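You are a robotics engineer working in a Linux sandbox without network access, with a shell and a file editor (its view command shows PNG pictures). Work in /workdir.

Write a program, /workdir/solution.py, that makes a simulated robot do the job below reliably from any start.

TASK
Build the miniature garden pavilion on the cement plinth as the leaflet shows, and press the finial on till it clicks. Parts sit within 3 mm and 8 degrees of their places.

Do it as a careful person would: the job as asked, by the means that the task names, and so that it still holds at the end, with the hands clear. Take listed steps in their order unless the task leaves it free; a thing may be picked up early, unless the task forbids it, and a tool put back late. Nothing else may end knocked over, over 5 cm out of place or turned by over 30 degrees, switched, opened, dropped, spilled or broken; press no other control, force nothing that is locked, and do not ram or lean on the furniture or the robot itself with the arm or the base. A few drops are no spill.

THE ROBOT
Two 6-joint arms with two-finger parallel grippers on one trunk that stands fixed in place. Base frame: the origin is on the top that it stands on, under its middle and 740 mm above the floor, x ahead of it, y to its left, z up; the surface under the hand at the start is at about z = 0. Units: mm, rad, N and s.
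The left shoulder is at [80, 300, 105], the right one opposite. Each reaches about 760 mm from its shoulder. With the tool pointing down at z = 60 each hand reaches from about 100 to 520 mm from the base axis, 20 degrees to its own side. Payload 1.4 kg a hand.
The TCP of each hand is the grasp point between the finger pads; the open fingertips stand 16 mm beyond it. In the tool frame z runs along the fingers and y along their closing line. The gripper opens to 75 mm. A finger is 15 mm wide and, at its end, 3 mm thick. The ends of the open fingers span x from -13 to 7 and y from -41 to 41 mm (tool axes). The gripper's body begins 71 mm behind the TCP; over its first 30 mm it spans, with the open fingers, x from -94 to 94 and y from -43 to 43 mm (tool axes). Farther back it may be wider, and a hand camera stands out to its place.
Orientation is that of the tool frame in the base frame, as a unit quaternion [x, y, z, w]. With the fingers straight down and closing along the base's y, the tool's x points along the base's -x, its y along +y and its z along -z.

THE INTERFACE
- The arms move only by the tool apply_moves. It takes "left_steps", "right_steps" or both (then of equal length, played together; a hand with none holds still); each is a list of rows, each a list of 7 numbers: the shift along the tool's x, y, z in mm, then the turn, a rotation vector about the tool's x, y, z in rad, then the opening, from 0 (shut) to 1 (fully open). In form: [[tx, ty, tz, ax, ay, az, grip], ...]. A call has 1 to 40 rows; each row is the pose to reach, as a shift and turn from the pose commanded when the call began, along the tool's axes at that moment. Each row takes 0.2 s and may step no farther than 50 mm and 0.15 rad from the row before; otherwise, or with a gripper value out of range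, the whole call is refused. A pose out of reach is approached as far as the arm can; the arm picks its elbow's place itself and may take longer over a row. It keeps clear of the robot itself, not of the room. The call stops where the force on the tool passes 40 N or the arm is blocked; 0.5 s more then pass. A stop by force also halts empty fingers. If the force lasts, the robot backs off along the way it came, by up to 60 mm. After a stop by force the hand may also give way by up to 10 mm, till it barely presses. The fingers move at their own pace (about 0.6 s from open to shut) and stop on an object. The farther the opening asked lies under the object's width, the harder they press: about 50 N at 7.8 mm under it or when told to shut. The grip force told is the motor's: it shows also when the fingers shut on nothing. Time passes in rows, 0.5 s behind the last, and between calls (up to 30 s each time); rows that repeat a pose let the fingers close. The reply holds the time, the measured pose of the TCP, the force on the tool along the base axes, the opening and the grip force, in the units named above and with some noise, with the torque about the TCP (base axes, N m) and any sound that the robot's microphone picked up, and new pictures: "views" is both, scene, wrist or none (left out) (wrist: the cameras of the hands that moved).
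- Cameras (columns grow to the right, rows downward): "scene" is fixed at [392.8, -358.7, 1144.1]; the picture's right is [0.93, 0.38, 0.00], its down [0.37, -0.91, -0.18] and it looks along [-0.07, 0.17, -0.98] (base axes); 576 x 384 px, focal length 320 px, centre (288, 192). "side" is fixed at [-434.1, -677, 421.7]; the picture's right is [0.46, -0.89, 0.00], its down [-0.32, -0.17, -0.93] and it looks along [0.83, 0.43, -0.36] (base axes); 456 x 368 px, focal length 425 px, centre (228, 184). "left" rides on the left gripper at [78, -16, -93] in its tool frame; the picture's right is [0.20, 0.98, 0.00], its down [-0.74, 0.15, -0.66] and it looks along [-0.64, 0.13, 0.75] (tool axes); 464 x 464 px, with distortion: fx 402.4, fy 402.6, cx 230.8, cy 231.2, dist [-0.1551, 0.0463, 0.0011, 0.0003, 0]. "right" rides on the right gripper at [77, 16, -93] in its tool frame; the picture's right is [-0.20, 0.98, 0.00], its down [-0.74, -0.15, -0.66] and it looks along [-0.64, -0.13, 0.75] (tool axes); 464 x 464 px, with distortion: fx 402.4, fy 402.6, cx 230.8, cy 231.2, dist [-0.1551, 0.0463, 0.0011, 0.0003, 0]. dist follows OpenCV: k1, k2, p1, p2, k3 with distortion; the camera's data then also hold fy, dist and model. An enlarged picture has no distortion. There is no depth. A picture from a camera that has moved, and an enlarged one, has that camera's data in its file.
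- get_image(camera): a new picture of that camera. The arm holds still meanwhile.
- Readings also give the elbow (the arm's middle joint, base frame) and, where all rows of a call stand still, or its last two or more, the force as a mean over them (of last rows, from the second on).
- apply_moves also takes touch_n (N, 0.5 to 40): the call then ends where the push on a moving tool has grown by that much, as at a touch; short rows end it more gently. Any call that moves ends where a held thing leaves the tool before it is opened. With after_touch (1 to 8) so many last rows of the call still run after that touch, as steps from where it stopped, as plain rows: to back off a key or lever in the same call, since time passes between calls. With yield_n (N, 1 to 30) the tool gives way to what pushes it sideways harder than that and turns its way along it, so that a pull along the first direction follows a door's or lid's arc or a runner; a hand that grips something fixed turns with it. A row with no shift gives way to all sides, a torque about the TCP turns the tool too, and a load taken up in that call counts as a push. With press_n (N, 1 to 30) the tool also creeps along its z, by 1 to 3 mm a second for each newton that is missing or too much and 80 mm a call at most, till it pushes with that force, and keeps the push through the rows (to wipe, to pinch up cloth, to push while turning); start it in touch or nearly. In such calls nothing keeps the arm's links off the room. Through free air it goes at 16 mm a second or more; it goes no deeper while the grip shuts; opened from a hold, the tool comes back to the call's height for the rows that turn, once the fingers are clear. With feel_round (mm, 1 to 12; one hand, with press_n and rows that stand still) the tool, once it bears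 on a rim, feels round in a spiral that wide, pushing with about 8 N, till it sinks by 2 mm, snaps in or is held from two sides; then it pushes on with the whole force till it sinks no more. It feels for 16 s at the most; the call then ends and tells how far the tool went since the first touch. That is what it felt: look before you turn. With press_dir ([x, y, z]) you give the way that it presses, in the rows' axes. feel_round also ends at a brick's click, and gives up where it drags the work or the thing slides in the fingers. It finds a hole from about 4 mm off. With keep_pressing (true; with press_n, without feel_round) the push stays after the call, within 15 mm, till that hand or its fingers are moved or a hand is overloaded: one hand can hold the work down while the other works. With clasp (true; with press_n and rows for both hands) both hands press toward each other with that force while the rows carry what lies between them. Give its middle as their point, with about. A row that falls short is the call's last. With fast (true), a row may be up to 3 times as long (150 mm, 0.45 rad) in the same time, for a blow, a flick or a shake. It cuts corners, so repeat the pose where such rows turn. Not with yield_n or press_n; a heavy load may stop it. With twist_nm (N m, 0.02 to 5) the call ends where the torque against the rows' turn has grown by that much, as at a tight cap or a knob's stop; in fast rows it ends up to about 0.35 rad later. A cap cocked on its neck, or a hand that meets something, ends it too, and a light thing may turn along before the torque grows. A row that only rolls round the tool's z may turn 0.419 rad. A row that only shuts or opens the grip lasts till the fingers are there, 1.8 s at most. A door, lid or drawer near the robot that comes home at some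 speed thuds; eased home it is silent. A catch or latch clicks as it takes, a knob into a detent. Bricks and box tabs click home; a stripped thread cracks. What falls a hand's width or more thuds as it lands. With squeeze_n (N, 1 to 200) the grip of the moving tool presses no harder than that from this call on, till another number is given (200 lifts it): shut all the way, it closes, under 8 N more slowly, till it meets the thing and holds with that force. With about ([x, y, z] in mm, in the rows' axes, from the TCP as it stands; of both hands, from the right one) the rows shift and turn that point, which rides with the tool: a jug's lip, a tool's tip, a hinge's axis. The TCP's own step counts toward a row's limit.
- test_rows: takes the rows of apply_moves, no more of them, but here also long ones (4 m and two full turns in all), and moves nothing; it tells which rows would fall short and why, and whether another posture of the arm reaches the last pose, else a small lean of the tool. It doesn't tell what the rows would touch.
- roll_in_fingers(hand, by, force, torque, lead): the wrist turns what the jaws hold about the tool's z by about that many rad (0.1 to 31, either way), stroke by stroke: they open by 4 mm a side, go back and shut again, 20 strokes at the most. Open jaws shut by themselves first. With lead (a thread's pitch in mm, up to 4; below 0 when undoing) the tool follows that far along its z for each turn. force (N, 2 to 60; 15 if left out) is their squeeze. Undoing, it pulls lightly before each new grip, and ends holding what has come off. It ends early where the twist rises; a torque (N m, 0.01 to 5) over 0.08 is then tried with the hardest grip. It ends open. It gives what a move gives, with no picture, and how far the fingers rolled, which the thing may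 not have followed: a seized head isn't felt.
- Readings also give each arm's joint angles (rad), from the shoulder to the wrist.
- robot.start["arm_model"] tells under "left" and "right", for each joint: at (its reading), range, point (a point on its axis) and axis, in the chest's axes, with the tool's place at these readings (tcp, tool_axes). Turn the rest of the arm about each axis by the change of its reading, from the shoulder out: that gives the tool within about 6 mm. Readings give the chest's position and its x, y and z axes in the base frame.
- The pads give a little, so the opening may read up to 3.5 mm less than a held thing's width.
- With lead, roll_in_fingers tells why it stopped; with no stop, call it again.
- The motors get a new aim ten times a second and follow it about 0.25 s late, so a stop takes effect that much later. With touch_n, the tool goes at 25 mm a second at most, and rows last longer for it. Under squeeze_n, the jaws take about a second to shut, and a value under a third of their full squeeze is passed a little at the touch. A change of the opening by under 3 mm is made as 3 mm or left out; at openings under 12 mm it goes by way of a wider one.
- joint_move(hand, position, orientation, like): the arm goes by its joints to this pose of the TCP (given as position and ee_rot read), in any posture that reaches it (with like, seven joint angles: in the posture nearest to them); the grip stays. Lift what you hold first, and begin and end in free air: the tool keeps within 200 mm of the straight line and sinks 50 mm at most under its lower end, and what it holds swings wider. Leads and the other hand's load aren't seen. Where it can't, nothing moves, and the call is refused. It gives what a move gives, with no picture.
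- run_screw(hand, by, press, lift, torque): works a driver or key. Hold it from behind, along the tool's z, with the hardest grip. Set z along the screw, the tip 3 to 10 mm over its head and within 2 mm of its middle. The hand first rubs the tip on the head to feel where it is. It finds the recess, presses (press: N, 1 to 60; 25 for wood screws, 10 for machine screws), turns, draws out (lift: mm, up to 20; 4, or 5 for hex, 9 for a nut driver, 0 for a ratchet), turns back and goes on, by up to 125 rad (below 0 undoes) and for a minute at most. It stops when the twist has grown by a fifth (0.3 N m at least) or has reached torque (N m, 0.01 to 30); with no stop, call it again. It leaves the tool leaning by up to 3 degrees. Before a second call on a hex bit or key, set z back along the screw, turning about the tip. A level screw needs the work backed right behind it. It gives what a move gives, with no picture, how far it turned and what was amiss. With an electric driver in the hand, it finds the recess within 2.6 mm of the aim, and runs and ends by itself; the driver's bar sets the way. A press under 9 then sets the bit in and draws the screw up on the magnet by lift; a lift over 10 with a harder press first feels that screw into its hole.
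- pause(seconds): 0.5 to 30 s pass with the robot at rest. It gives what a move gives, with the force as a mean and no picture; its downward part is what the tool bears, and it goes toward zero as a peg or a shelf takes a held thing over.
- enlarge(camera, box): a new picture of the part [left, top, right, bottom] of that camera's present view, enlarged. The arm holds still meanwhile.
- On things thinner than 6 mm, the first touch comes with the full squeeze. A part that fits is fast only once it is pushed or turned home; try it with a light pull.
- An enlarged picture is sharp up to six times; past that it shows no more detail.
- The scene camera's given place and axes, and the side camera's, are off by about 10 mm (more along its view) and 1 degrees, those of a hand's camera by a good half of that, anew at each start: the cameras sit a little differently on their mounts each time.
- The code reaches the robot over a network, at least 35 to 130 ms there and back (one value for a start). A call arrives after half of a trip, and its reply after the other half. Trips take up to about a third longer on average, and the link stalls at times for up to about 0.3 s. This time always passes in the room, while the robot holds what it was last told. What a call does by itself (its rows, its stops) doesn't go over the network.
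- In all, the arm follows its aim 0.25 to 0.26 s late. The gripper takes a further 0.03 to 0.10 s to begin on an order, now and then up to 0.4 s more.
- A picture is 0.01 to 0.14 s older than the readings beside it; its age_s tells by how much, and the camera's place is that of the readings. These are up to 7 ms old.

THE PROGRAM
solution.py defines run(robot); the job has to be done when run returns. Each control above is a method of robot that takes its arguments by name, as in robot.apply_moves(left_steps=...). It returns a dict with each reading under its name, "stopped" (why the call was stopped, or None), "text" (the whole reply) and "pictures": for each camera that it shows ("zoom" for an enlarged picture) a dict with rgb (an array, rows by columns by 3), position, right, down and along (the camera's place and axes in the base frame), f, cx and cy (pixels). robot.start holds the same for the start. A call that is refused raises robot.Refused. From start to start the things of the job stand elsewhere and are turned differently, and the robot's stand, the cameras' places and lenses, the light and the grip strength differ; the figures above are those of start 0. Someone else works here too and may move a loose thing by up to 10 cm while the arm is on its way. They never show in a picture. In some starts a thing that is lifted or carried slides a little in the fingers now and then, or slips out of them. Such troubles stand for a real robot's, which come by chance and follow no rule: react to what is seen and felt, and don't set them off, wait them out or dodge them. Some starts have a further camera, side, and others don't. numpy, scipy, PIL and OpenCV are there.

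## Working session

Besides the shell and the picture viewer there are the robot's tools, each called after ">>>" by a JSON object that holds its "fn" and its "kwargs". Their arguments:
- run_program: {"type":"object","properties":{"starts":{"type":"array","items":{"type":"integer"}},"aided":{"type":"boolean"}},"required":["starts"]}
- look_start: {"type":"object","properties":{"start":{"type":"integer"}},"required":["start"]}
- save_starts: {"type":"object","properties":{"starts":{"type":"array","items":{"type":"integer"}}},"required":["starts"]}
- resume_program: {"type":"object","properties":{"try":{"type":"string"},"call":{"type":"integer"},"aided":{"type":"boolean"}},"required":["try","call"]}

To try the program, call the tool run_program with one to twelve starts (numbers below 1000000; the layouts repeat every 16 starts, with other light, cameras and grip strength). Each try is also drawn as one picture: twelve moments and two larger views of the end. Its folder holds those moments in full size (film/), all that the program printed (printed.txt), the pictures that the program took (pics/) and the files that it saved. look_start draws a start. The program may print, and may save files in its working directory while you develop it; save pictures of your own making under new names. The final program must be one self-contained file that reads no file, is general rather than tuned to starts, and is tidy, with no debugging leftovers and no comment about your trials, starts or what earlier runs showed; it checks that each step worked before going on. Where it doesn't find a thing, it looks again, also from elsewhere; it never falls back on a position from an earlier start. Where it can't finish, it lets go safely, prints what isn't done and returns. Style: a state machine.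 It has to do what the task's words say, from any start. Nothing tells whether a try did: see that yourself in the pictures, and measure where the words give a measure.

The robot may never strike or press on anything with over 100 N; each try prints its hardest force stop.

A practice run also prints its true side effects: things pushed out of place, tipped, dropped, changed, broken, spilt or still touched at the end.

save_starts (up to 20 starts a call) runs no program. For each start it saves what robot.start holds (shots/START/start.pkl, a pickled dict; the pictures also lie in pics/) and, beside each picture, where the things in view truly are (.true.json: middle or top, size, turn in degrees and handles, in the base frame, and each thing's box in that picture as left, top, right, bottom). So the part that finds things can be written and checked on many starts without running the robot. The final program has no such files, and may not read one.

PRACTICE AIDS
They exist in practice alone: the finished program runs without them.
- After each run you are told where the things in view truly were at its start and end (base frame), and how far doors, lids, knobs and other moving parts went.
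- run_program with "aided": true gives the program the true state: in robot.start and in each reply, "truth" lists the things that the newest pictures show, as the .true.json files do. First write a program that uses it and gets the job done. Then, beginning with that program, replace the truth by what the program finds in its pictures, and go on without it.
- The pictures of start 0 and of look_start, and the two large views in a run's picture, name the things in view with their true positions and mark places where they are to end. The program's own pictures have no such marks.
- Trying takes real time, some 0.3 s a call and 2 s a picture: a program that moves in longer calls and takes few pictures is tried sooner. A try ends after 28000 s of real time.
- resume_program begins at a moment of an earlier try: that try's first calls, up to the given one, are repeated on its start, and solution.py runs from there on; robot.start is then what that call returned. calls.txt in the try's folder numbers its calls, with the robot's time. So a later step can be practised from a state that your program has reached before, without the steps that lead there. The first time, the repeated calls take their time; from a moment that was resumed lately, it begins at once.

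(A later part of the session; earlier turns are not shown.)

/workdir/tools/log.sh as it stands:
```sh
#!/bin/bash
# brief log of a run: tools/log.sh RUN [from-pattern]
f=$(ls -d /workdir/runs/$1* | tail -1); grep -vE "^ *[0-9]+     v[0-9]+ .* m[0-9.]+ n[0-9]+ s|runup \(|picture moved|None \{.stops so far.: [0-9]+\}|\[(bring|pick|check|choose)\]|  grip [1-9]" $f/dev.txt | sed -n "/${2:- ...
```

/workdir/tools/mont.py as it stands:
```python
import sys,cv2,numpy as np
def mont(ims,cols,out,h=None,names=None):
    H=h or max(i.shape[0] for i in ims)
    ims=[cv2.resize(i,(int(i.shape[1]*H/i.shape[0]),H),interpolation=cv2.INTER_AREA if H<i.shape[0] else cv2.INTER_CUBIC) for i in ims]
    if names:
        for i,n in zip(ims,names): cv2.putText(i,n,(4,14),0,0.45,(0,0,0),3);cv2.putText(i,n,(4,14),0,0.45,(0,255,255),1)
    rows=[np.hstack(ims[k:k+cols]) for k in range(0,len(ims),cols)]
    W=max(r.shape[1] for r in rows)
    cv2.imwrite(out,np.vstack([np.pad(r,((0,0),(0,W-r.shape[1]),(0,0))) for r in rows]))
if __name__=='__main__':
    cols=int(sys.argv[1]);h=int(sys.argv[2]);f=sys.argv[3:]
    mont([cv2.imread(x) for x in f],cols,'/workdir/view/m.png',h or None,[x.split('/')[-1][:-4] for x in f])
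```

```bash
cd /workdir && sed -n '/errand step/,$p' runs/026_start42/dev.txt | sed 's|  *| |g' | cut -c1-130 | head -48; tools/log.sh 026_start34 "offsets" 140 | grep -E "hover|dip|watcher" | head -36
```

```text
 43 errand step block left tilt 20 hold (0.0 7.0 15.5) cost 7.5 drop 0 place (0.0 -87.2 7.0)
 43 [pick] t=100 call=42
 43 grip 68 68.0
 45 v17 step block m0.77 n132 s2 (0.9 -0.6 0.8 0.4 -0.2 -0.3)
 45 v17 step block m0.81 n132 s2 (-0.0 -1.0 1.7 -0.1 0.2 -0.1)
 45 find step block True (275.6 202.1 10.0) yaw -127 lean 0
 47 v18 step block m0.82 n168 s2 (0.3 -0.3 0.9 0.0 0.0 0.2)
 48 v19 step block m0.79 n169 s2 (-0.0 -0.1 0.6 -0.1 0.0 0.1)
 49 runup (-0.14 -0.17 0.22 0.02 0.09 -0.19) (-0.6 1.3 -0.4)
 49 v20 step block m0.82 n169 s2 (-0.2 -0.2 0.5 -0.1 0.0 0.1)
 50 runup (-0.06 0.18 0.04 -0.18 0.08 -0.20) (0.5 0.5 -0.8)
 51 v21 step block m0.83 n172 s1 (-0.0 -0.4 0.2 -0.1 0.0 0.1)
 51 around (0.4 0.5 0.9 -0.1 0.1 0.2) runups 2
 52 grip 0 45.2
 54 v22 step block m0.77 n158 s1 (0.0 -0.4 0.5 -0.7 0.0 0.1)
 54 [bring] t=124 call=59
 56 v23 plinth m0.82 n440 s2 (-0.0 -1.2 -1.5 0.1 -0.1 -0.0)
 56 v23 step block m0.76 n158 s3 (0.1 -0.8 0.6 -0.2 -0.1 0.1)
 58 v24 plinth m0.79 n478 s2 (-0.1 -0.1 0.2 0.1 0.1 -0.1)
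 58 v24 step block m0.67 n159 s2 (0.1 -0.7 0.5 -0.0 -0.1 0.1)
 62 !! apply_moves None {'right hand out of reach, approached as far as the arm can': 'row 23 (row 23: the arm would meet the othe
 63 picture moved (-1.0 0.1 0.5 0.0 -0.0 -0.0)
 63 v25 plinth m0.83 n233 s2 (-6.5 16.5 -9.0 2.6 -0.5 0.4)
 63 v26 plinth m0.87 n352 s0 (0.3 0.1 0.2 0.1 -0.0 0.0)
 64 v26 step block m0.72 n73 s0 (-0.1 0.1 -2.0 0.9 0.4 0.2)
 64 picture moved (0.7 -0.1 1.4 0.1 -0.0 -0.1)
 64 v27 plinth m0.78 n477 s1 (0.0 0.2 -0.2 0.0 0.0 -0.0)
 64 v27 step block m0.69 n161 s1 (0.1 -1.1 2.8 -1.1 -0.5 -0.2)
 64 watcher (-285 -127 117) own (-16 105 79)
 65 !! apply_moves None {'left hand out of reach, approached as far as the arm can': 'row 3 (row 3: the arm would meet the other a
 67 runup (-0.29 -1.27 0.16 0.35 -0.47 -0.64) (-0.3 0.8 8.5)
 67 v28 plinth m0.86 n309 s0 (0.0 0.1 0.0 0.0 0.0 -0.0)
 67 v28 step block m0.76 n53 s6 (-0.5 2.7 -1.2 0.0 0.3 0.2)
 68 v29 plinth m0.75 n481 s3 (-1.1 -0.4 -0.0 0.1 0.1 0.1)
 68 v29 step block m0.67 n157 s3 (0.1 -0.6 0.5 0.2 0.0 0.1)
 70 !! apply_moves stopped in row 7 (left hand): the held thing left the tool; the commanded pose is now the measured one {}
 70 >> hover: the left arm was stopped: stopped in row 7 (left hand): the held thing left the tool; the commanded pose is now the 
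 70 [recover] t=146 call=74
 70 grip 0 0.0
 71 [survey] t=150 call=77
 72 >> survey: there is no free way for the right arm
 72 [recover] t=150 call=77
 72 [survey] t=150 call=77
 73 >> survey: there is no free way for the right arm
 73 [recover] t=150 call=77
 73 [survey] t=150 call=77
 74 >> survey: there is no free way for the right arm
 74 [recover] t=150 call=77
 129 watcher (128 393 97) own (-102 28 69)
 146 hover ->dip call=159 (0.2 -0.6 1.2 0.6 0.2 -0.1) F(0.4 -0.5 1.6) runups 5 miss 1.2
 149 dip ->sink call=162 (0.8 -1.0 -6.3 -0.3 -0.5 -0.1) F(-0.8 -0.7 1.7) 
 181 watcher (-278 209 66) own (-30 54 117)
 191 hover ->dip call=208 (0.5 1.0 1.7 0.8 -0.3 -0.0) F(0.3 0.9 0.9) runups 3 miss 0.7
 193 dip ->sink call=211 (-0.7 -0.9 -5.4 -0.4 0.6 -0.1) F(-1.0 0.4 1.1) 
 221 watcher (91 375 75) own (-115 -30 48)
 233 hover ->dip call=255 (1.2 -0.4 2.6 0.2 -0.3 -0.2) F(0.4 -0.7 2.4) runups 4 miss 0.7
 236 dip ->sink call=258 (1.3 -0.1 -4.6 0.1 -0.1 0.0) F(-0.3 0.3 1.9) 
 262 watcher (6 352 115) own (-96 -21 93)
 270 hover ->dip call=294 (1.5 -0.2 3.9 -0.2 -1.1 -0.2) F(0.0 -1.6 1.3) runups 2 miss 0.7
 272 dip ->sink call=297 (-0.4 -0.3 -4.9 -0.1 0.3 0.1) F(0.7 0.0 1.3) 
 311 watcher (87 320 86) own (-108 30 90)
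 321 hover ->dip call=343 (0.1 0.7 2.2 -0.0 -0.5 0.1) F(0.0 0.6 0.6) runups 3 miss 0.7
 323 dip ->sink call=346 (-0.0 -0.3 -4.4 -0.5 0.5 -0.0) F(0.6 -0.7 1.4) 
 361 watcher (-57 359 66) own (-108 29 92)
 389 hover ->dip call=411 (-0.2 0.5 3.9 0.3 -0.4 0.0) F(0.1 0.1 0.5) runups 7 miss 0.8
 393 dip ->sink call=414 (-0.1 -0.4 -6.6 -0.4 0.4 0.3) F(-0.8 -0.9 0.9) 
 425 watcher (49 368 111) own (-106 28 93)
 444 hover ->dip call=463 (0.2 0.2 1.2 0.2 -0.3 0.1) F(0.5 -1.1 2.1) runups 5 miss 0.1
 447 dip ->sink call=466 (-0.1 -0.3 -3.8 -0.3 0.3 0.1) F(-0.2 0.7 1.3) 
 477 watcher (-161 265 132) own (-108 30 90)
 486 hover ->dip call=509 (0.7 0.7 2.9 0.1 -0.4 0.0) F(-0.1 -0.5 1.7) runups 3 miss 0.6
 489 dip ->sink call=512 (0.1 -0.5 -4.9 -0.3 0.5 0.4) F(-0.1 0.1 2.1) 
 520 watcher (-242 198 89) own (-33 -93 51)
 531 hover ->dip call=555 (-0.5 0.0 3.5 -0.4 -0.4 -0.0) F(0.9 0.3 1.2) runups 3 miss 0.5
 536 dip ->withdraw call=560 (-2.3 -0.6 -1.9 0.1 2.1 0.4) F(-2.0 -0.1 6.3) 
 549 hover ->dip call=572 (0.8 0.2 3.8 -0.5 -0.0 0.0) F(0.7 -0.2 1.1) runups 2 miss 0.8
 552 dip ->sink call=575 (0.8 -0.1 -5.7 0.5 0.2 0.2) F(-0.3 -0.3 0.6) 
 594 watcher (-8 312 84) own (-106 29 77)
 633 hover ->dip call=635 (-0.2 0.1 3.0 0.2 -0.3 0.1) F(0.2 -0.3 1.2) runups 7 miss 0.3
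 637 dip ->sink call=638 (-0.1 0.3 -4.5 -0.4 0.6 0.2) F(-0.2 -0.2 0.0) 
 690 watcher (-56 276 102) own (-106 31 76)
 700 hover ->dip call=688 (-0.1 -0.7 -0.6 -0.1 0.1 -0.1) F(0.1 0.1 1.6) runups 2 miss 0.8
 704 dip ->sink call=691 (0.0 -0.6 -5.7 -0.5 0.8 0.0) F(-0.8 -0.3 1.3) 
 748 watcher (9 329 77) own (-111 -19 69)
```

```bash
cd /workdir && grep -nE "SOUND|!!|>>" runs/026_start34/dev.txt | sed 's|  *| |g' | cut -c1-260 | tail -22; grep -E "!!" runs/026_start42/dev.txt | cut -c1-420; python3 tools/mont.py 4 400 runs/026_start34/v{404,408,409,412,413,414,426,428}.jpg runs/026_start42/v{22,26,27,29}.jpg 2>&1 | tail -1; ls runs/026_start42/v*
```

```text
697: 496 >> The grooved post is in its place.
832: 568 >> The lattice screen is in its place.
992: 656 >> The low railing is in its place.
1103: 721 >> The low railing is in its place.
1250: 787 >> The beam frame is in its place.
1316: 831 >> The large roof is in its place.
1389: 878 >> The small roof is in its place.
1468: 961 !! apply_moves stopped in row 3 (right hand): the arm was blocked (hand on something outside); the commanded pose is now the measured one {}
1478: 968 >> check: the finial has not clicked on
1646:1123 >> withdraw: the finial does not go into its place
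1812:1291 >> withdraw: the finial does not go into its place
1957:1438 SOUND ['heard: snap']
1958:1438 !! apply_moves None {'heard': 'snap'}
1983:1467 SOUND ['heard: pop']
1984:1467 !! apply_moves None {'heard': 'pop'}
1985:1471 SOUND ['heard: snap']
1986:1471 !! apply_moves None {'heard': 'snap'}
2001:1481 >> check: the finial sits 3.7 mm off its place
2040:1508 >> reach: the fingers do not come to the finial
2183:1666 >> withdraw: the finial does not go into its place
2323:1857 >> withdraw: the finial does not go into its place
2328:1864 >> Not put in place: finial
  62   !! apply_moves None {'right hand out of reach, approached as far as the arm can': 'row 23 (row 23: the arm would meet the other arm; short by 10.0 mm and 0.017 rad)'}
  65   !! apply_moves None {'left hand out of reach, approached as far as the arm can': 'row 3 (row 3: the arm would meet the other arm; short by 6.0 mm and 0.017 rad)'}
  70   !! apply_moves stopped in row 7 (left hand): the held thing left the tool; the commanded pose is now the measured one {}
AttributeError: 'NoneType' object has no attribute 'shape'
runs/026_start42/v003.jpg
runs/026_start42/v004.jpg
runs/026_start42/v005.jpg
runs/026_start42/v006.jpg
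runs/026_start42/v008.jpg
runs/026_start42/v009.jpg
runs/026_start42/v010.jpg
runs/026_start42/v011.jpg
runs/026_start42/v012.jpg
runs/026_start42/v013.jpg
runs/026_start42/v014.jpg
runs/026_start42/v015.jpg
runs/026_start42/v016.jpg
runs/026_start42/v017.jpg
runs/026_start42/v018.jpg
runs/026_start42/v019.jpg
runs/026_start42/v020.jpg
runs/026_start42/v021.jpg
runs/026_start42/v022.jpg
runs/026_start42/v023.jpg
runs/026_start42/v024.jpg
runs/026_start42/v025.jpg
runs/026_start42/v026.jpg
runs/026_start42/v027.jpg
runs/026_start42/v028.jpg
runs/026_start42/v029.jpg
```

```bash
cd /workdir && python3 tools/mont.py 4 420 runs/026_start34/v{410,411,412,413,415,426,428,430}.jpg runs/026_start42/v{022,026,027,029}.jpg; sed -n '1466,1500p' runs/026_start34/dev.txt | sed 's|  *| |g' | cut -c1-130
```

```text
 958 lean (-0.0 -0.0 -45.0) lag (-0.5 5.6 7.1 2.9 -26.8 0.7) tool (374.6 -187.0 225.7) F(-2.9 1.5 31.7)
 959 lean (-0.0 -0.0 -48.0) lag (-0.6 6.1 7.6 3.4 -28.6 0.8) tool (374.8 -187.2 226.1) F(-2.8 2.5 33.4)
 961 !! apply_moves stopped in row 3 (right hand): the arm was blocked (hand on something outside); the commanded pose is now the 
 963 grip 26 25.5
 964 [check] t=1397 call=957
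 965 v416 small roof m0.76 n246 s0 (0.2 0.2 -0.0 0.1 0.0 0.1)
 965 v416 finial m0.61 n71 s0 (-0.1 -0.2 0.1 0.1 -0.4 0.0)
 966 v417 small roof m0.63 n116 s5 (2.8 0.3 0.2 -0.3 0.9 -0.3)
 966 v417 finial m0.63 n42 s4 (-1.2 1.3 -0.5 -0.3 -0.1 -0.0)
 968 picture moved (1.6 0.4 0.4 -0.0 -0.0 0.1)
 968 v418 small roof m0.70 n129 s3 (0.1 -0.4 -1.3 0.5 0.2 0.2)
 968 v418 finial m0.53 n36 s0 (0.1 -0.1 0.1 0.0 0.1 0.0)
 968 >> check: the finial has not clicked on
 968 [recover] t=1403 call=961
 969 grip 26 25.5
 970 [survey] t=1408 call=964
 981 v420 leaflet m0.83 n273 s5 (-1.7 4.2 0.4 0.0 0.2 -0.3)
 981 v420 plinth m0.78 n244 s1 (-0.4 -0.3 -0.0 0.0 -0.0 0.0)
 981 v420 parts holder m0.97 n178 s0 (0.6 -0.1 -0.0 -0.0 -0.0 -0.1)
 981 [choose] t=1427 call=980
 981 errand finial right tilt 40 hold (0.0 0.0 10.0) cost 7.1 drop 0 place (0.0 0.0 211.5)
 981 [pick] t=1427 call=980
 983 grip 37 36.8
 985 picture moved (1.4 0.1 0.2 -0.1 0.0 0.0)
 985 v421 finial m0.69 n55 s1 (0.5 -0.2 -0.3 -0.1 0.0 0.0)
 986 v422 finial m0.65 n57 s4 (-0.6 0.5 0.1 -0.1 -0.0 -0.0)
 988 v423 finial m0.74 n62 s1 (-0.1 -0.1 0.4 0.0 -0.2 0.0)
 989 runup (-0.09 -0.11 0.39 -0.03 0.07 0.05) (-0.8 -0.9 -1.7)
 989 v424 finial m0.67 n62 s1 (0.3 -0.3 -0.0 0.0 -0.1 0.0)
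 990 runup (0.11 -0.20 0.37 -0.26 0.33 -0.05) (-0.2 -0.4 -0.7)
 991 v425 finial m0.75 n62 s0 (0.0 -0.1 -0.2 -0.0 -0.1 -0.0)
 991 around (0.6 -0.4 0.3 0.3 -0.1 -0.1) runups 2
 992 grip 0 13.6
 994 v426 finial m0.85 n35 s0 (2.2 -0.1 -0.0 0.4 -1.0 -0.0)
 994 [bring] t=1458 call=999
```

View /workdir/view/m.png

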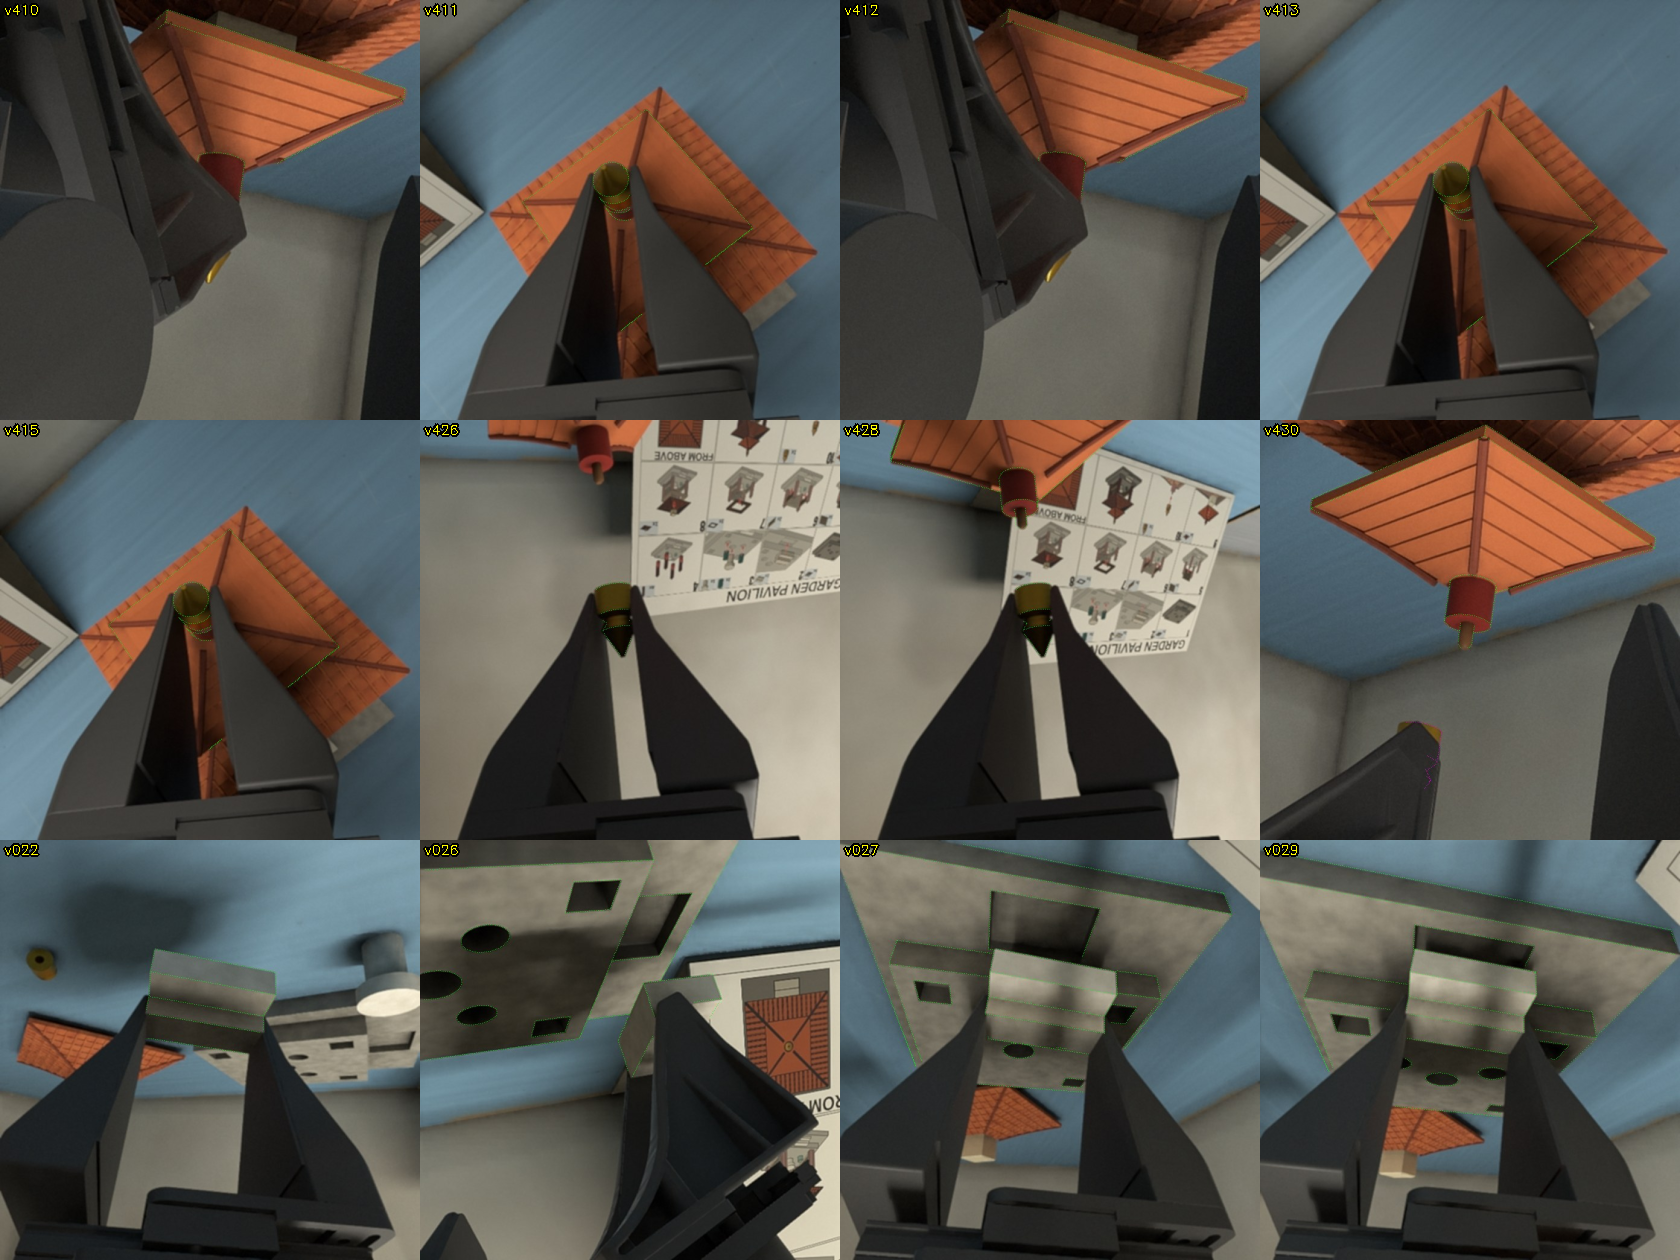

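```bash
cd /workdir && python3 tools/mont.py 4 460 runs/026_start34/v{436,437,438,439,446,447,448,449}.jpg; sed -n '1500,1545p' runs/026_start34/dev.txt | grep -E "v43[0-9]" | sed 's|  *| |g' | cut -c1-130;  tools/log.sh 026_start34 "^1291" 140 | grep -vE "False|lean" | head -50
```

```text
1003 v430 small roof m0.70 n281 s7 (0.2 -1.0 0.7 0.4 -0.1 0.4)
1003 v430 finial False m0.43 n29 (0.30 0.06)
1004 v431 small roof m0.68 n125 s1 (0.2 -0.0 -0.1 -0.0 -0.0 -0.0)
1004 v431 finial m0.78 n35 s0 (0.3 -0.1 -0.1 -0.0 0.0 -0.0)
1006 v432 small roof m0.70 n281 s3 (-0.3 -0.3 0.2 0.2 -0.0 0.1)
1007 v432 finial False m0.42 n27 (0.29 0.05)
1007 v433 small roof m0.63 n176 s2 (-0.5 -0.5 -0.1 -0.0 -0.0 0.1)
1007 v433 finial m0.72 n34 s0 (0.1 -0.0 -0.0 0.1 0.0 0.0)
1010 v434 small roof m0.71 n276 s1 (-0.2 -0.2 0.1 0.1 -0.0 0.0)
1010 v434 finial False m0.38 n27 (0.30 0.04)
1011 v435 small roof m0.61 n182 s0 (-0.0 0.1 -0.1 0.0 -0.0 0.1)
1011 v435 finial m0.75 n34 s0 (0.0 -0.0 -0.0 0.0 -0.0 -0.0)
1014 v436 small roof m0.71 n276 s1 (-0.2 -0.2 0.0 0.1 -0.0 0.0)
1014 v436 finial False m0.36 n27 (0.29 0.04)
1015 v437 small roof m0.68 n178 s1 (-0.3 -0.1 0.0 -0.0 0.0 0.1)
1015 v437 finial m0.73 n34 s0 (-0.0 -0.0 0.0 -0.0 -0.0 0.0)
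1021 v438 small roof m0.72 n271 s3 (-1.2 1.4 -0.1 -0.1 -0.2 0.2)
1021 v438 finial False m0.31 n27 (0.29 0.03)
1022 v439 small roof m0.59 n185 s1 (-0.2 0.4 -0.6 -0.0 -0.1 -0.0)
1022 v439 finial m0.73 n34 s0 (0.0 -0.0 0.0 0.0 -0.0 0.0)
1291 >> withdraw: the finial does not go into its place
1291 [recover] t=1770 call=1269
1292 grip 0 13.6
1294 [survey] t=1774 call=1272
1311 errand finial right tilt 40 hold (0.0 0.0 10.0) cost 21.0 drop 0 place (0.0 0.0 211.5)
1325 watcher (-140 297 56) own (-112 -63 21)
1332 hover ->dip call=1306 (-0.9 0.4 3.8 -0.3 -0.7 -0.1) F(-0.4 -0.5 0.6) runups 2 miss 0.5
1339 dip ->withdraw call=1312 (0.2 -0.4 -0.6 -0.2 -0.2 -0.1) F(-2.0 -1.4 9.7) 
1356 hover ->dip call=1329 (-1.0 -0.2 3.6 -0.0 -0.7 -0.3) F(0.0 -0.1 0.6) runups 3 miss 0.9
1362 dip ->withdraw call=1335 (-0.7 -0.4 -0.5 -0.1 -0.4 -0.1) F(-3.6 -0.8 9.2) 
1372 hover ->dip call=1344 (-1.5 0.4 3.4 -0.3 -0.5 0.0) F(-0.4 -0.5 0.3) runups 1 miss 0.4
1379 dip ->withdraw call=1350 (-0.3 -0.3 -0.8 -0.1 -0.1 0.0) F(-1.3 -0.3 9.7) 
1390 hover ->dip call=1359 (-1.2 -0.0 2.9 0.0 -0.5 -0.2) F(0.0 -1.3 1.8) runups 1 miss 0.6
1398 dip ->withdraw call=1365 (-0.5 -0.7 -0.8 0.0 -0.1 -0.1) F(-2.4 -1.0 9.8) 
1416 hover ->dip call=1382 (-0.8 0.6 2.3 -0.4 -0.5 -0.1) F(-0.2 -0.2 1.1) runups 3 miss 0.3
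1424 dip ->withdraw call=1388 (-0.0 0.3 -0.8 -0.2 -0.1 0.0) F(-2.6 -1.3 9.5) 
1433 hover ->dip call=1397 (-0.6 0.8 3.3 -0.2 -0.5 -0.0) F(-0.3 -0.1 2.5) runups 1 miss 0.6
1438 SOUND ['heard: snap']
1438 !! apply_moves None {'heard': 'snap'}
1440 dip ->sink call=1403 (3.1 -0.4 -9.3 0.7 0.8 0.2) F(-1.0 -0.8 6.8) 
1445 sink ->press call=1406 (2.6 -0.1 -8.8 0.1 -0.5 0.2) F(1.5 0.0 2.8) 
1445 [press] t=1928 call=1406
1467 SOUND ['heard: pop']
1467 !! apply_moves None {'heard': 'pop'}
1471 SOUND ['heard: snap']
1471 !! apply_moves None {'heard': 'snap'}
1479 v591 plinth None m0.60 n66 (0.15 0.00)
1481 >> check: the finial sits 3.7 mm off its place
1481 [recover] t=1966 call=1434
1482 [survey] t=1971 call=1437
1491 errand finial left tilt 60 hold (0.0 0.0 10.0) cost 7.9 drop 0 place (0.0 0.0 211.5)
1508 >> reach: the fingers do not come to the finial
1508 [recover] t=2037 call=1485
1509 [survey] t=2040 call=1487
1517 errand finial left tilt 80 hold (0.0 0.0 10.0) cost 9.4 drop 0 place (0.0 0.0 211.5)
1533 around (-0.5 1.9 -2.4 0.1 -0.0 0.3) runups 6
1535 grip 0 13.6
1540 v618 small roof None m0.25 n40 (0.10 0.43)
1540 watcher None own (-60 101 -59)
1554 hover ->dip call=1547 (-0.5 -0.8 6.3 0.3 -0.5 0.1) F(0.8 -0.5 0.8) runups 4 miss 0.9
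1560 dip ->withdraw call=1552 (3.4 -1.9 -1.8 0.6 -0.8 -0.2) F(0.1 1.4 7.9) 
1575 hover ->dip call=1566 (-1.6 -0.5 4.0 0.1 -0.3 0.0) F(-0.3 0.3 0.8) runups 3 miss 0.8
1580 dip ->withdraw call=1571 (3.1 -1.3 -1.6 0.4 -0.4 -0.2) F(-0.7 2.4 7.3) 
1592 hover ->dip call=1582 (-1.0 -0.4 3.4 0.3 -0.2 -0.3) F(0.5 0.5 1.2) runups 2 miss 0.4
1597 dip ->withdraw call=1587 (2.1 -1.3 -1.4 0.5 -0.4 -0.1) F(-0.3 1.1 7.3) 
1610 hover ->dip call=1598 (-0.5 0.3 4.4 -0.0 -0.2 -0.1) F(0.6 0.9 0.2) runups 2 miss 0.7
1616 dip ->withdraw call=1603 (3.4 -1.9 -1.9 0.0 3.8 -0.1) F(-0.4 0.0 7.6) 
1629 hover ->dip call=1614 (-0.7 -0.1 2.3 -0.1 -0.0 0.2) F(0.1 0.5 1.6) runups 2 miss 0.2
1635 dip ->withdraw call=1619 (2.2 -1.4 -2.0 -0.0 2.7 0.2) F(0.5 -1.3 7.4) 
1653 hover ->dip call=1633 (-0.4 -0.2 4.2 -0.0 -0.4 -0.1) F(0.0 0.1 1.3) runups 3 miss 0.5
```

View /workdir/view/m.png

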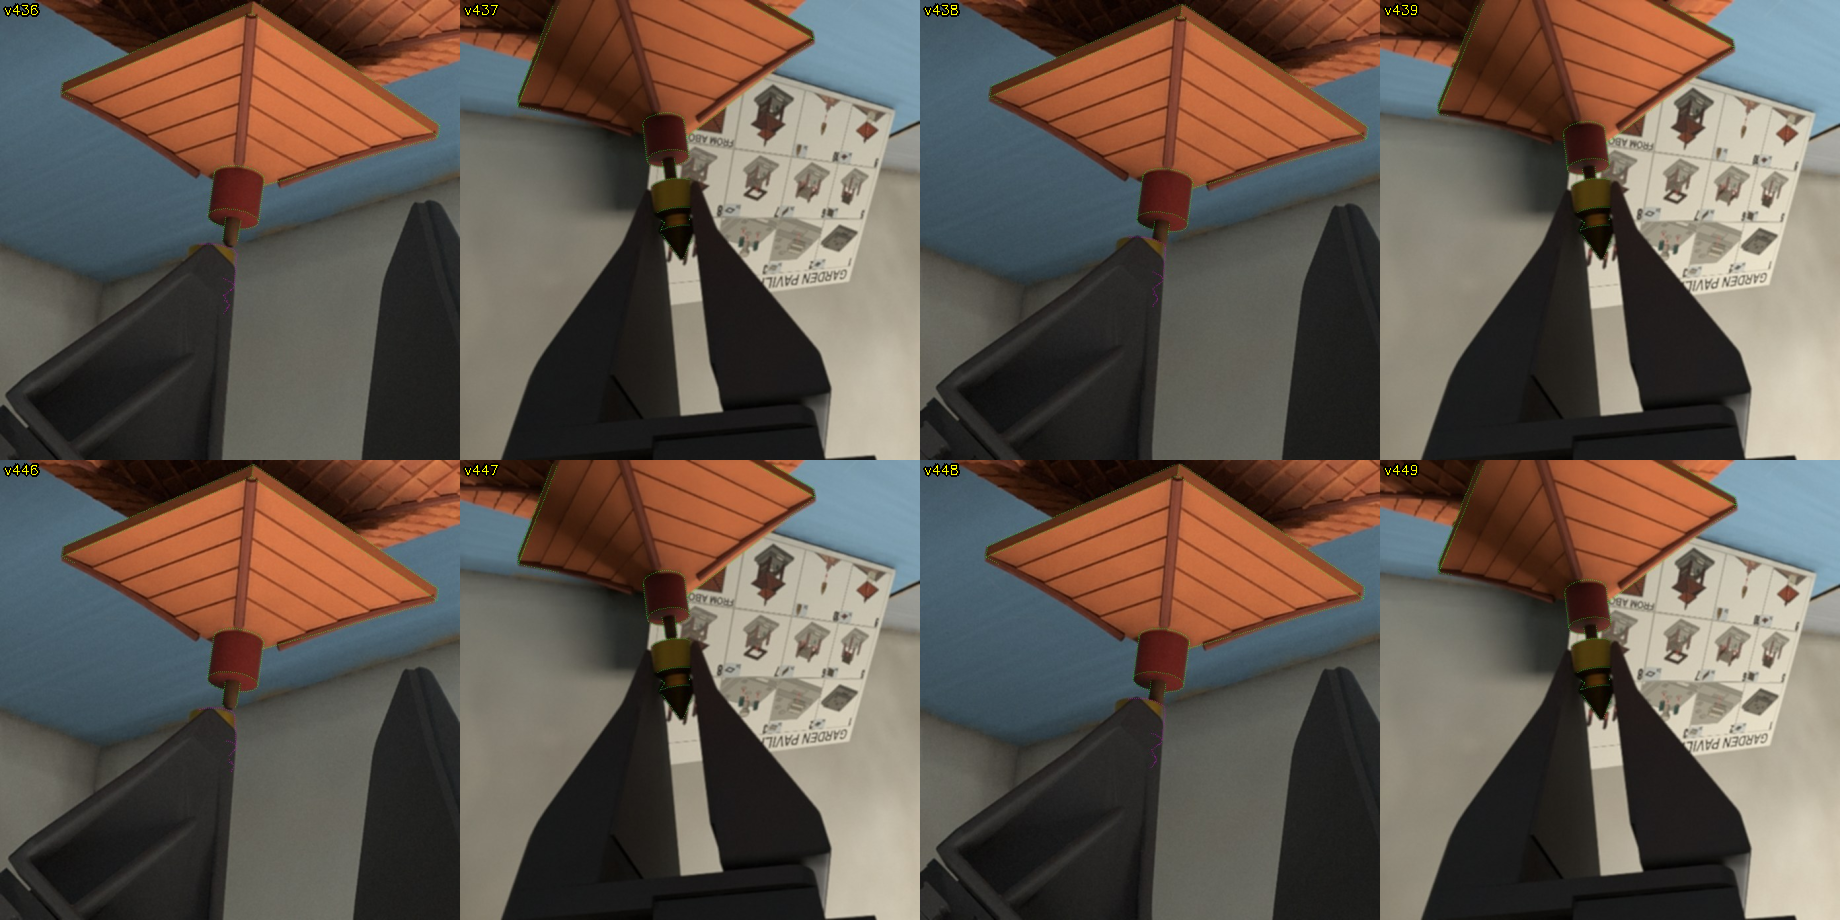

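```bash
cd /workdir && sed -n '1955,2002p' runs/026_start34/dev.txt | sed 's|  *| |g' | cut -c1-130; grep -n "1467\|19[45][0-9]\.[0-9] s" runs/026_start34/calls.txt | sed -n '1,30p' | tr '\n' ';'
```

```text
1435 lean (-0.0 -0.0 -2.5) lag (0.3 2.2 0.8 2.2 0.7 -0.4) tool (374.9 -197.9 237.6) F(-1.5 -1.1 5.4)
1437 lean (-0.0 -0.0 -2.5) lag (0.4 2.7 1.3 3.3 0.9 -0.4) tool (375.2 -198.3 237.6) F(-1.5 -0.3 8.2)
1438 SOUND ['heard: snap']
1438 !! apply_moves None {'heard': 'snap'}
1439 v584 small roof m0.74 n244 s0 (-0.2 0.5 0.1 -0.2 -0.3 -0.1)
1439 v584 finial False m0.32 n22 (0.32 0.08)
1440 v585 small roof m0.59 n194 s2 (0.7 -0.2 -0.5 0.1 0.0 -0.0)
1440 v585 finial m0.81 n25 s0 (-0.2 0.0 -0.1 0.1 -0.3 0.0)
1440 dip ->sink call=1403 (3.1 -0.4 -9.3 0.7 0.8 0.2) F(-1.0 -0.8 6.8) 
1444 v586 small roof m0.65 n245 s17 (0.2 -0.5 0.3 0.5 0.0 -0.1)
1444 v586 finial False m0.43 n24 (0.32 0.10)
1445 v587 small roof m0.51 n192 s4 (0.3 -0.6 -0.4 0.1 0.1 0.1)
1445 v587 finial m0.80 n25 s0 (0.1 0.0 0.0 0.1 -0.2 0.0)
1445 sink ->press call=1406 (2.6 -0.1 -8.8 0.1 -0.5 0.2) F(1.5 0.0 2.8) 
1445 [press] t=1928 call=1406
1446 lean (-0.0 -0.0 -3.0) lag (0.1 0.2 -0.5 0.1 0.1 -0.0) tool (376.2 -196.7 229.8) F(0.2 -0.3 2.4)
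1447 lean (-0.0 -0.0 -6.0) lag (0.1 0.8 0.1 1.4 0.4 -0.0) tool (376.1 -197.1 229.9) F(-0.3 -0.4 2.2)
1448 lean (-0.0 -0.0 -9.0) lag (0.1 1.4 0.8 2.5 0.7 -0.0) tool (375.9 -196.6 229.5) F(0.1 0.1 4.1)
1450 lean (-0.0 -0.0 -12.0) lag (0.1 1.9 1.6 3.5 0.9 -0.1) tool (376.1 -197.1 229.3) F(-0.1 -0.5 7.2)
1451 lean (-0.0 -0.0 -15.0) lag (0.2 2.4 2.5 4.6 1.2 -0.1) tool (376.7 -197.0 229.3) F(-0.5 0.2 11.1)
1452 lean (-0.0 -0.0 -18.0) lag (0.2 3.0 3.1 5.9 1.6 -0.1) tool (376.8 -196.2 228.9) F(0.3 -0.7 14.2)
1454 lean (-0.0 -0.0 -21.0) lag (0.2 3.6 3.8 7.0 1.9 -0.1) tool (376.7 -196.8 228.9) F(-0.6 -0.6 17.5)
1455 lean (-0.0 -0.0 -24.0) lag (0.2 4.4 3.9 8.4 2.2 -0.1) tool (375.5 -196.4 227.2) F(-1.0 -1.4 17.9)
1456 lean (-0.0 -0.0 -27.0) lag (0.1 4.6 4.5 9.3 2.4 -0.1) tool (375.8 -196.0 223.1) F(-1.3 -1.2 18.9)
1458 lean (-0.0 -0.0 -30.0) lag (0.2 5.2 5.2 9.9 2.7 -0.2) tool (376.0 -196.7 223.0) F(-1.6 -1.1 23.5)
1459 lean (-0.0 -0.0 -33.0) lag (0.1 5.6 6.2 10.9 2.9 -0.3) tool (376.4 -195.8 223.1) F(-1.4 -1.0 26.6)
1461 lean (-0.0 -0.0 -36.0) lag (0.2 6.2 7.0 11.9 3.2 -0.2) tool (376.7 -195.9 223.3) F(-1.3 -0.7 28.6)
1463 lean (-0.0 -0.0 -39.0) lag (0.2 6.8 7.8 13.0 3.7 -0.3) tool (377.0 -195.4 223.3) F(-2.9 -1.7 32.1)
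1467 SOUND ['heard: pop']
1467 !! apply_moves None {'heard': 'pop'}
1471 SOUND ['heard: snap']
1471 !! apply_moves None {'heard': 'snap'}
1474 grip 26 25.5
1474 [check] t=1955 call=1426
1475 v588 small roof m0.71 n258 s4 (-0.0 -1.4 0.0 -0.1 0.0 0.0)
1475 v588 finial m0.61 n70 s0 (0.1 -0.2 -0.5 -0.3 -0.1 -0.0)
1476 v589 small roof m0.66 n26 s1 (-0.6 -0.1 0.2 0.0 0.0 0.0)
1476 v589 finial m0.75 n50 s0 (-0.1 -0.2 -0.1 -0.3 -0.0 0.0)
1477 v590 plinth m0.71 n53 s1 (-0.7 0.2 0.3 0.0 0.1 0.0)
1478 v590 small roof m0.73 n84 s1 (0.3 -0.2 -0.3 0.0 0.1 -0.1)
1478 v590 finial m0.51 n23 s0 (-0.0 -0.0 -0.0 0.0 0.0 -0.0)
1479 v591 plinth None m0.60 n66 (0.15 0.00)
1479 v591 small roof m0.69 n80 s0 (0.1 -0.0 -0.2 -0.0 0.0 -0.0)
1479 v591 finial m0.52 n22 s0 (0.0 0.2 0.0 -0.1 0.0 0.0)
1481 v592 small roof m0.69 n120 s0 (0.3 0.0 0.1 -0.0 0.0 -0.1)
1481 v592 finial m0.56 n29 s0 (0.0 0.1 0.2 0.0 0.0 0.0)
1481 >> check: the finial sits 3.7 mm off its place
1481 [recover] t=1966 call=1434
1416:1416 1940.8 s apply_moves;1417:1417 1942.0 s apply_moves;1418:1418 1943.2 s apply_moves;1419:1419 1944.3 s apply_moves;1420:1420 1945.5 s apply_moves;1421:1421 1946.9 s apply_moves;1422:1422 1948.3 s apply_moves;1423:1423 1949.5 s apply_moves;1424:1424 1950.5 s apply_moves;1425:1425 1951.8 s apply_moves;1426:1426 1954.6 s apply_moves;1427:1427 1954.7 s enlarge;1428:1428 1955.1 s enlarge;1429:1429 1958.2 s apply_moves;1430:1430 1958.3 s enlarge;1467:1467 2015.7 s apply_moves;
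```

```bash
cd /workdir && wc -l src/* && ls
```

```text
   104 src/10_geometry.py
   123 src/20_shape.py
   166 src/25_parts.py
    91 src/30_belief.py
   240 src/35_vision.py
   136 src/40_chain.py
   182 src/45_arm.py
   145 src/50_room.py
   255 src/60_world.py
    98 src/70_plan.py
    96 src/75_pull.py
   492 src/80_job.py
  2128 total
__pycache__
dev
old
pics
resume.txt
runs
shots
solution.py
src
start0
tools
view
```

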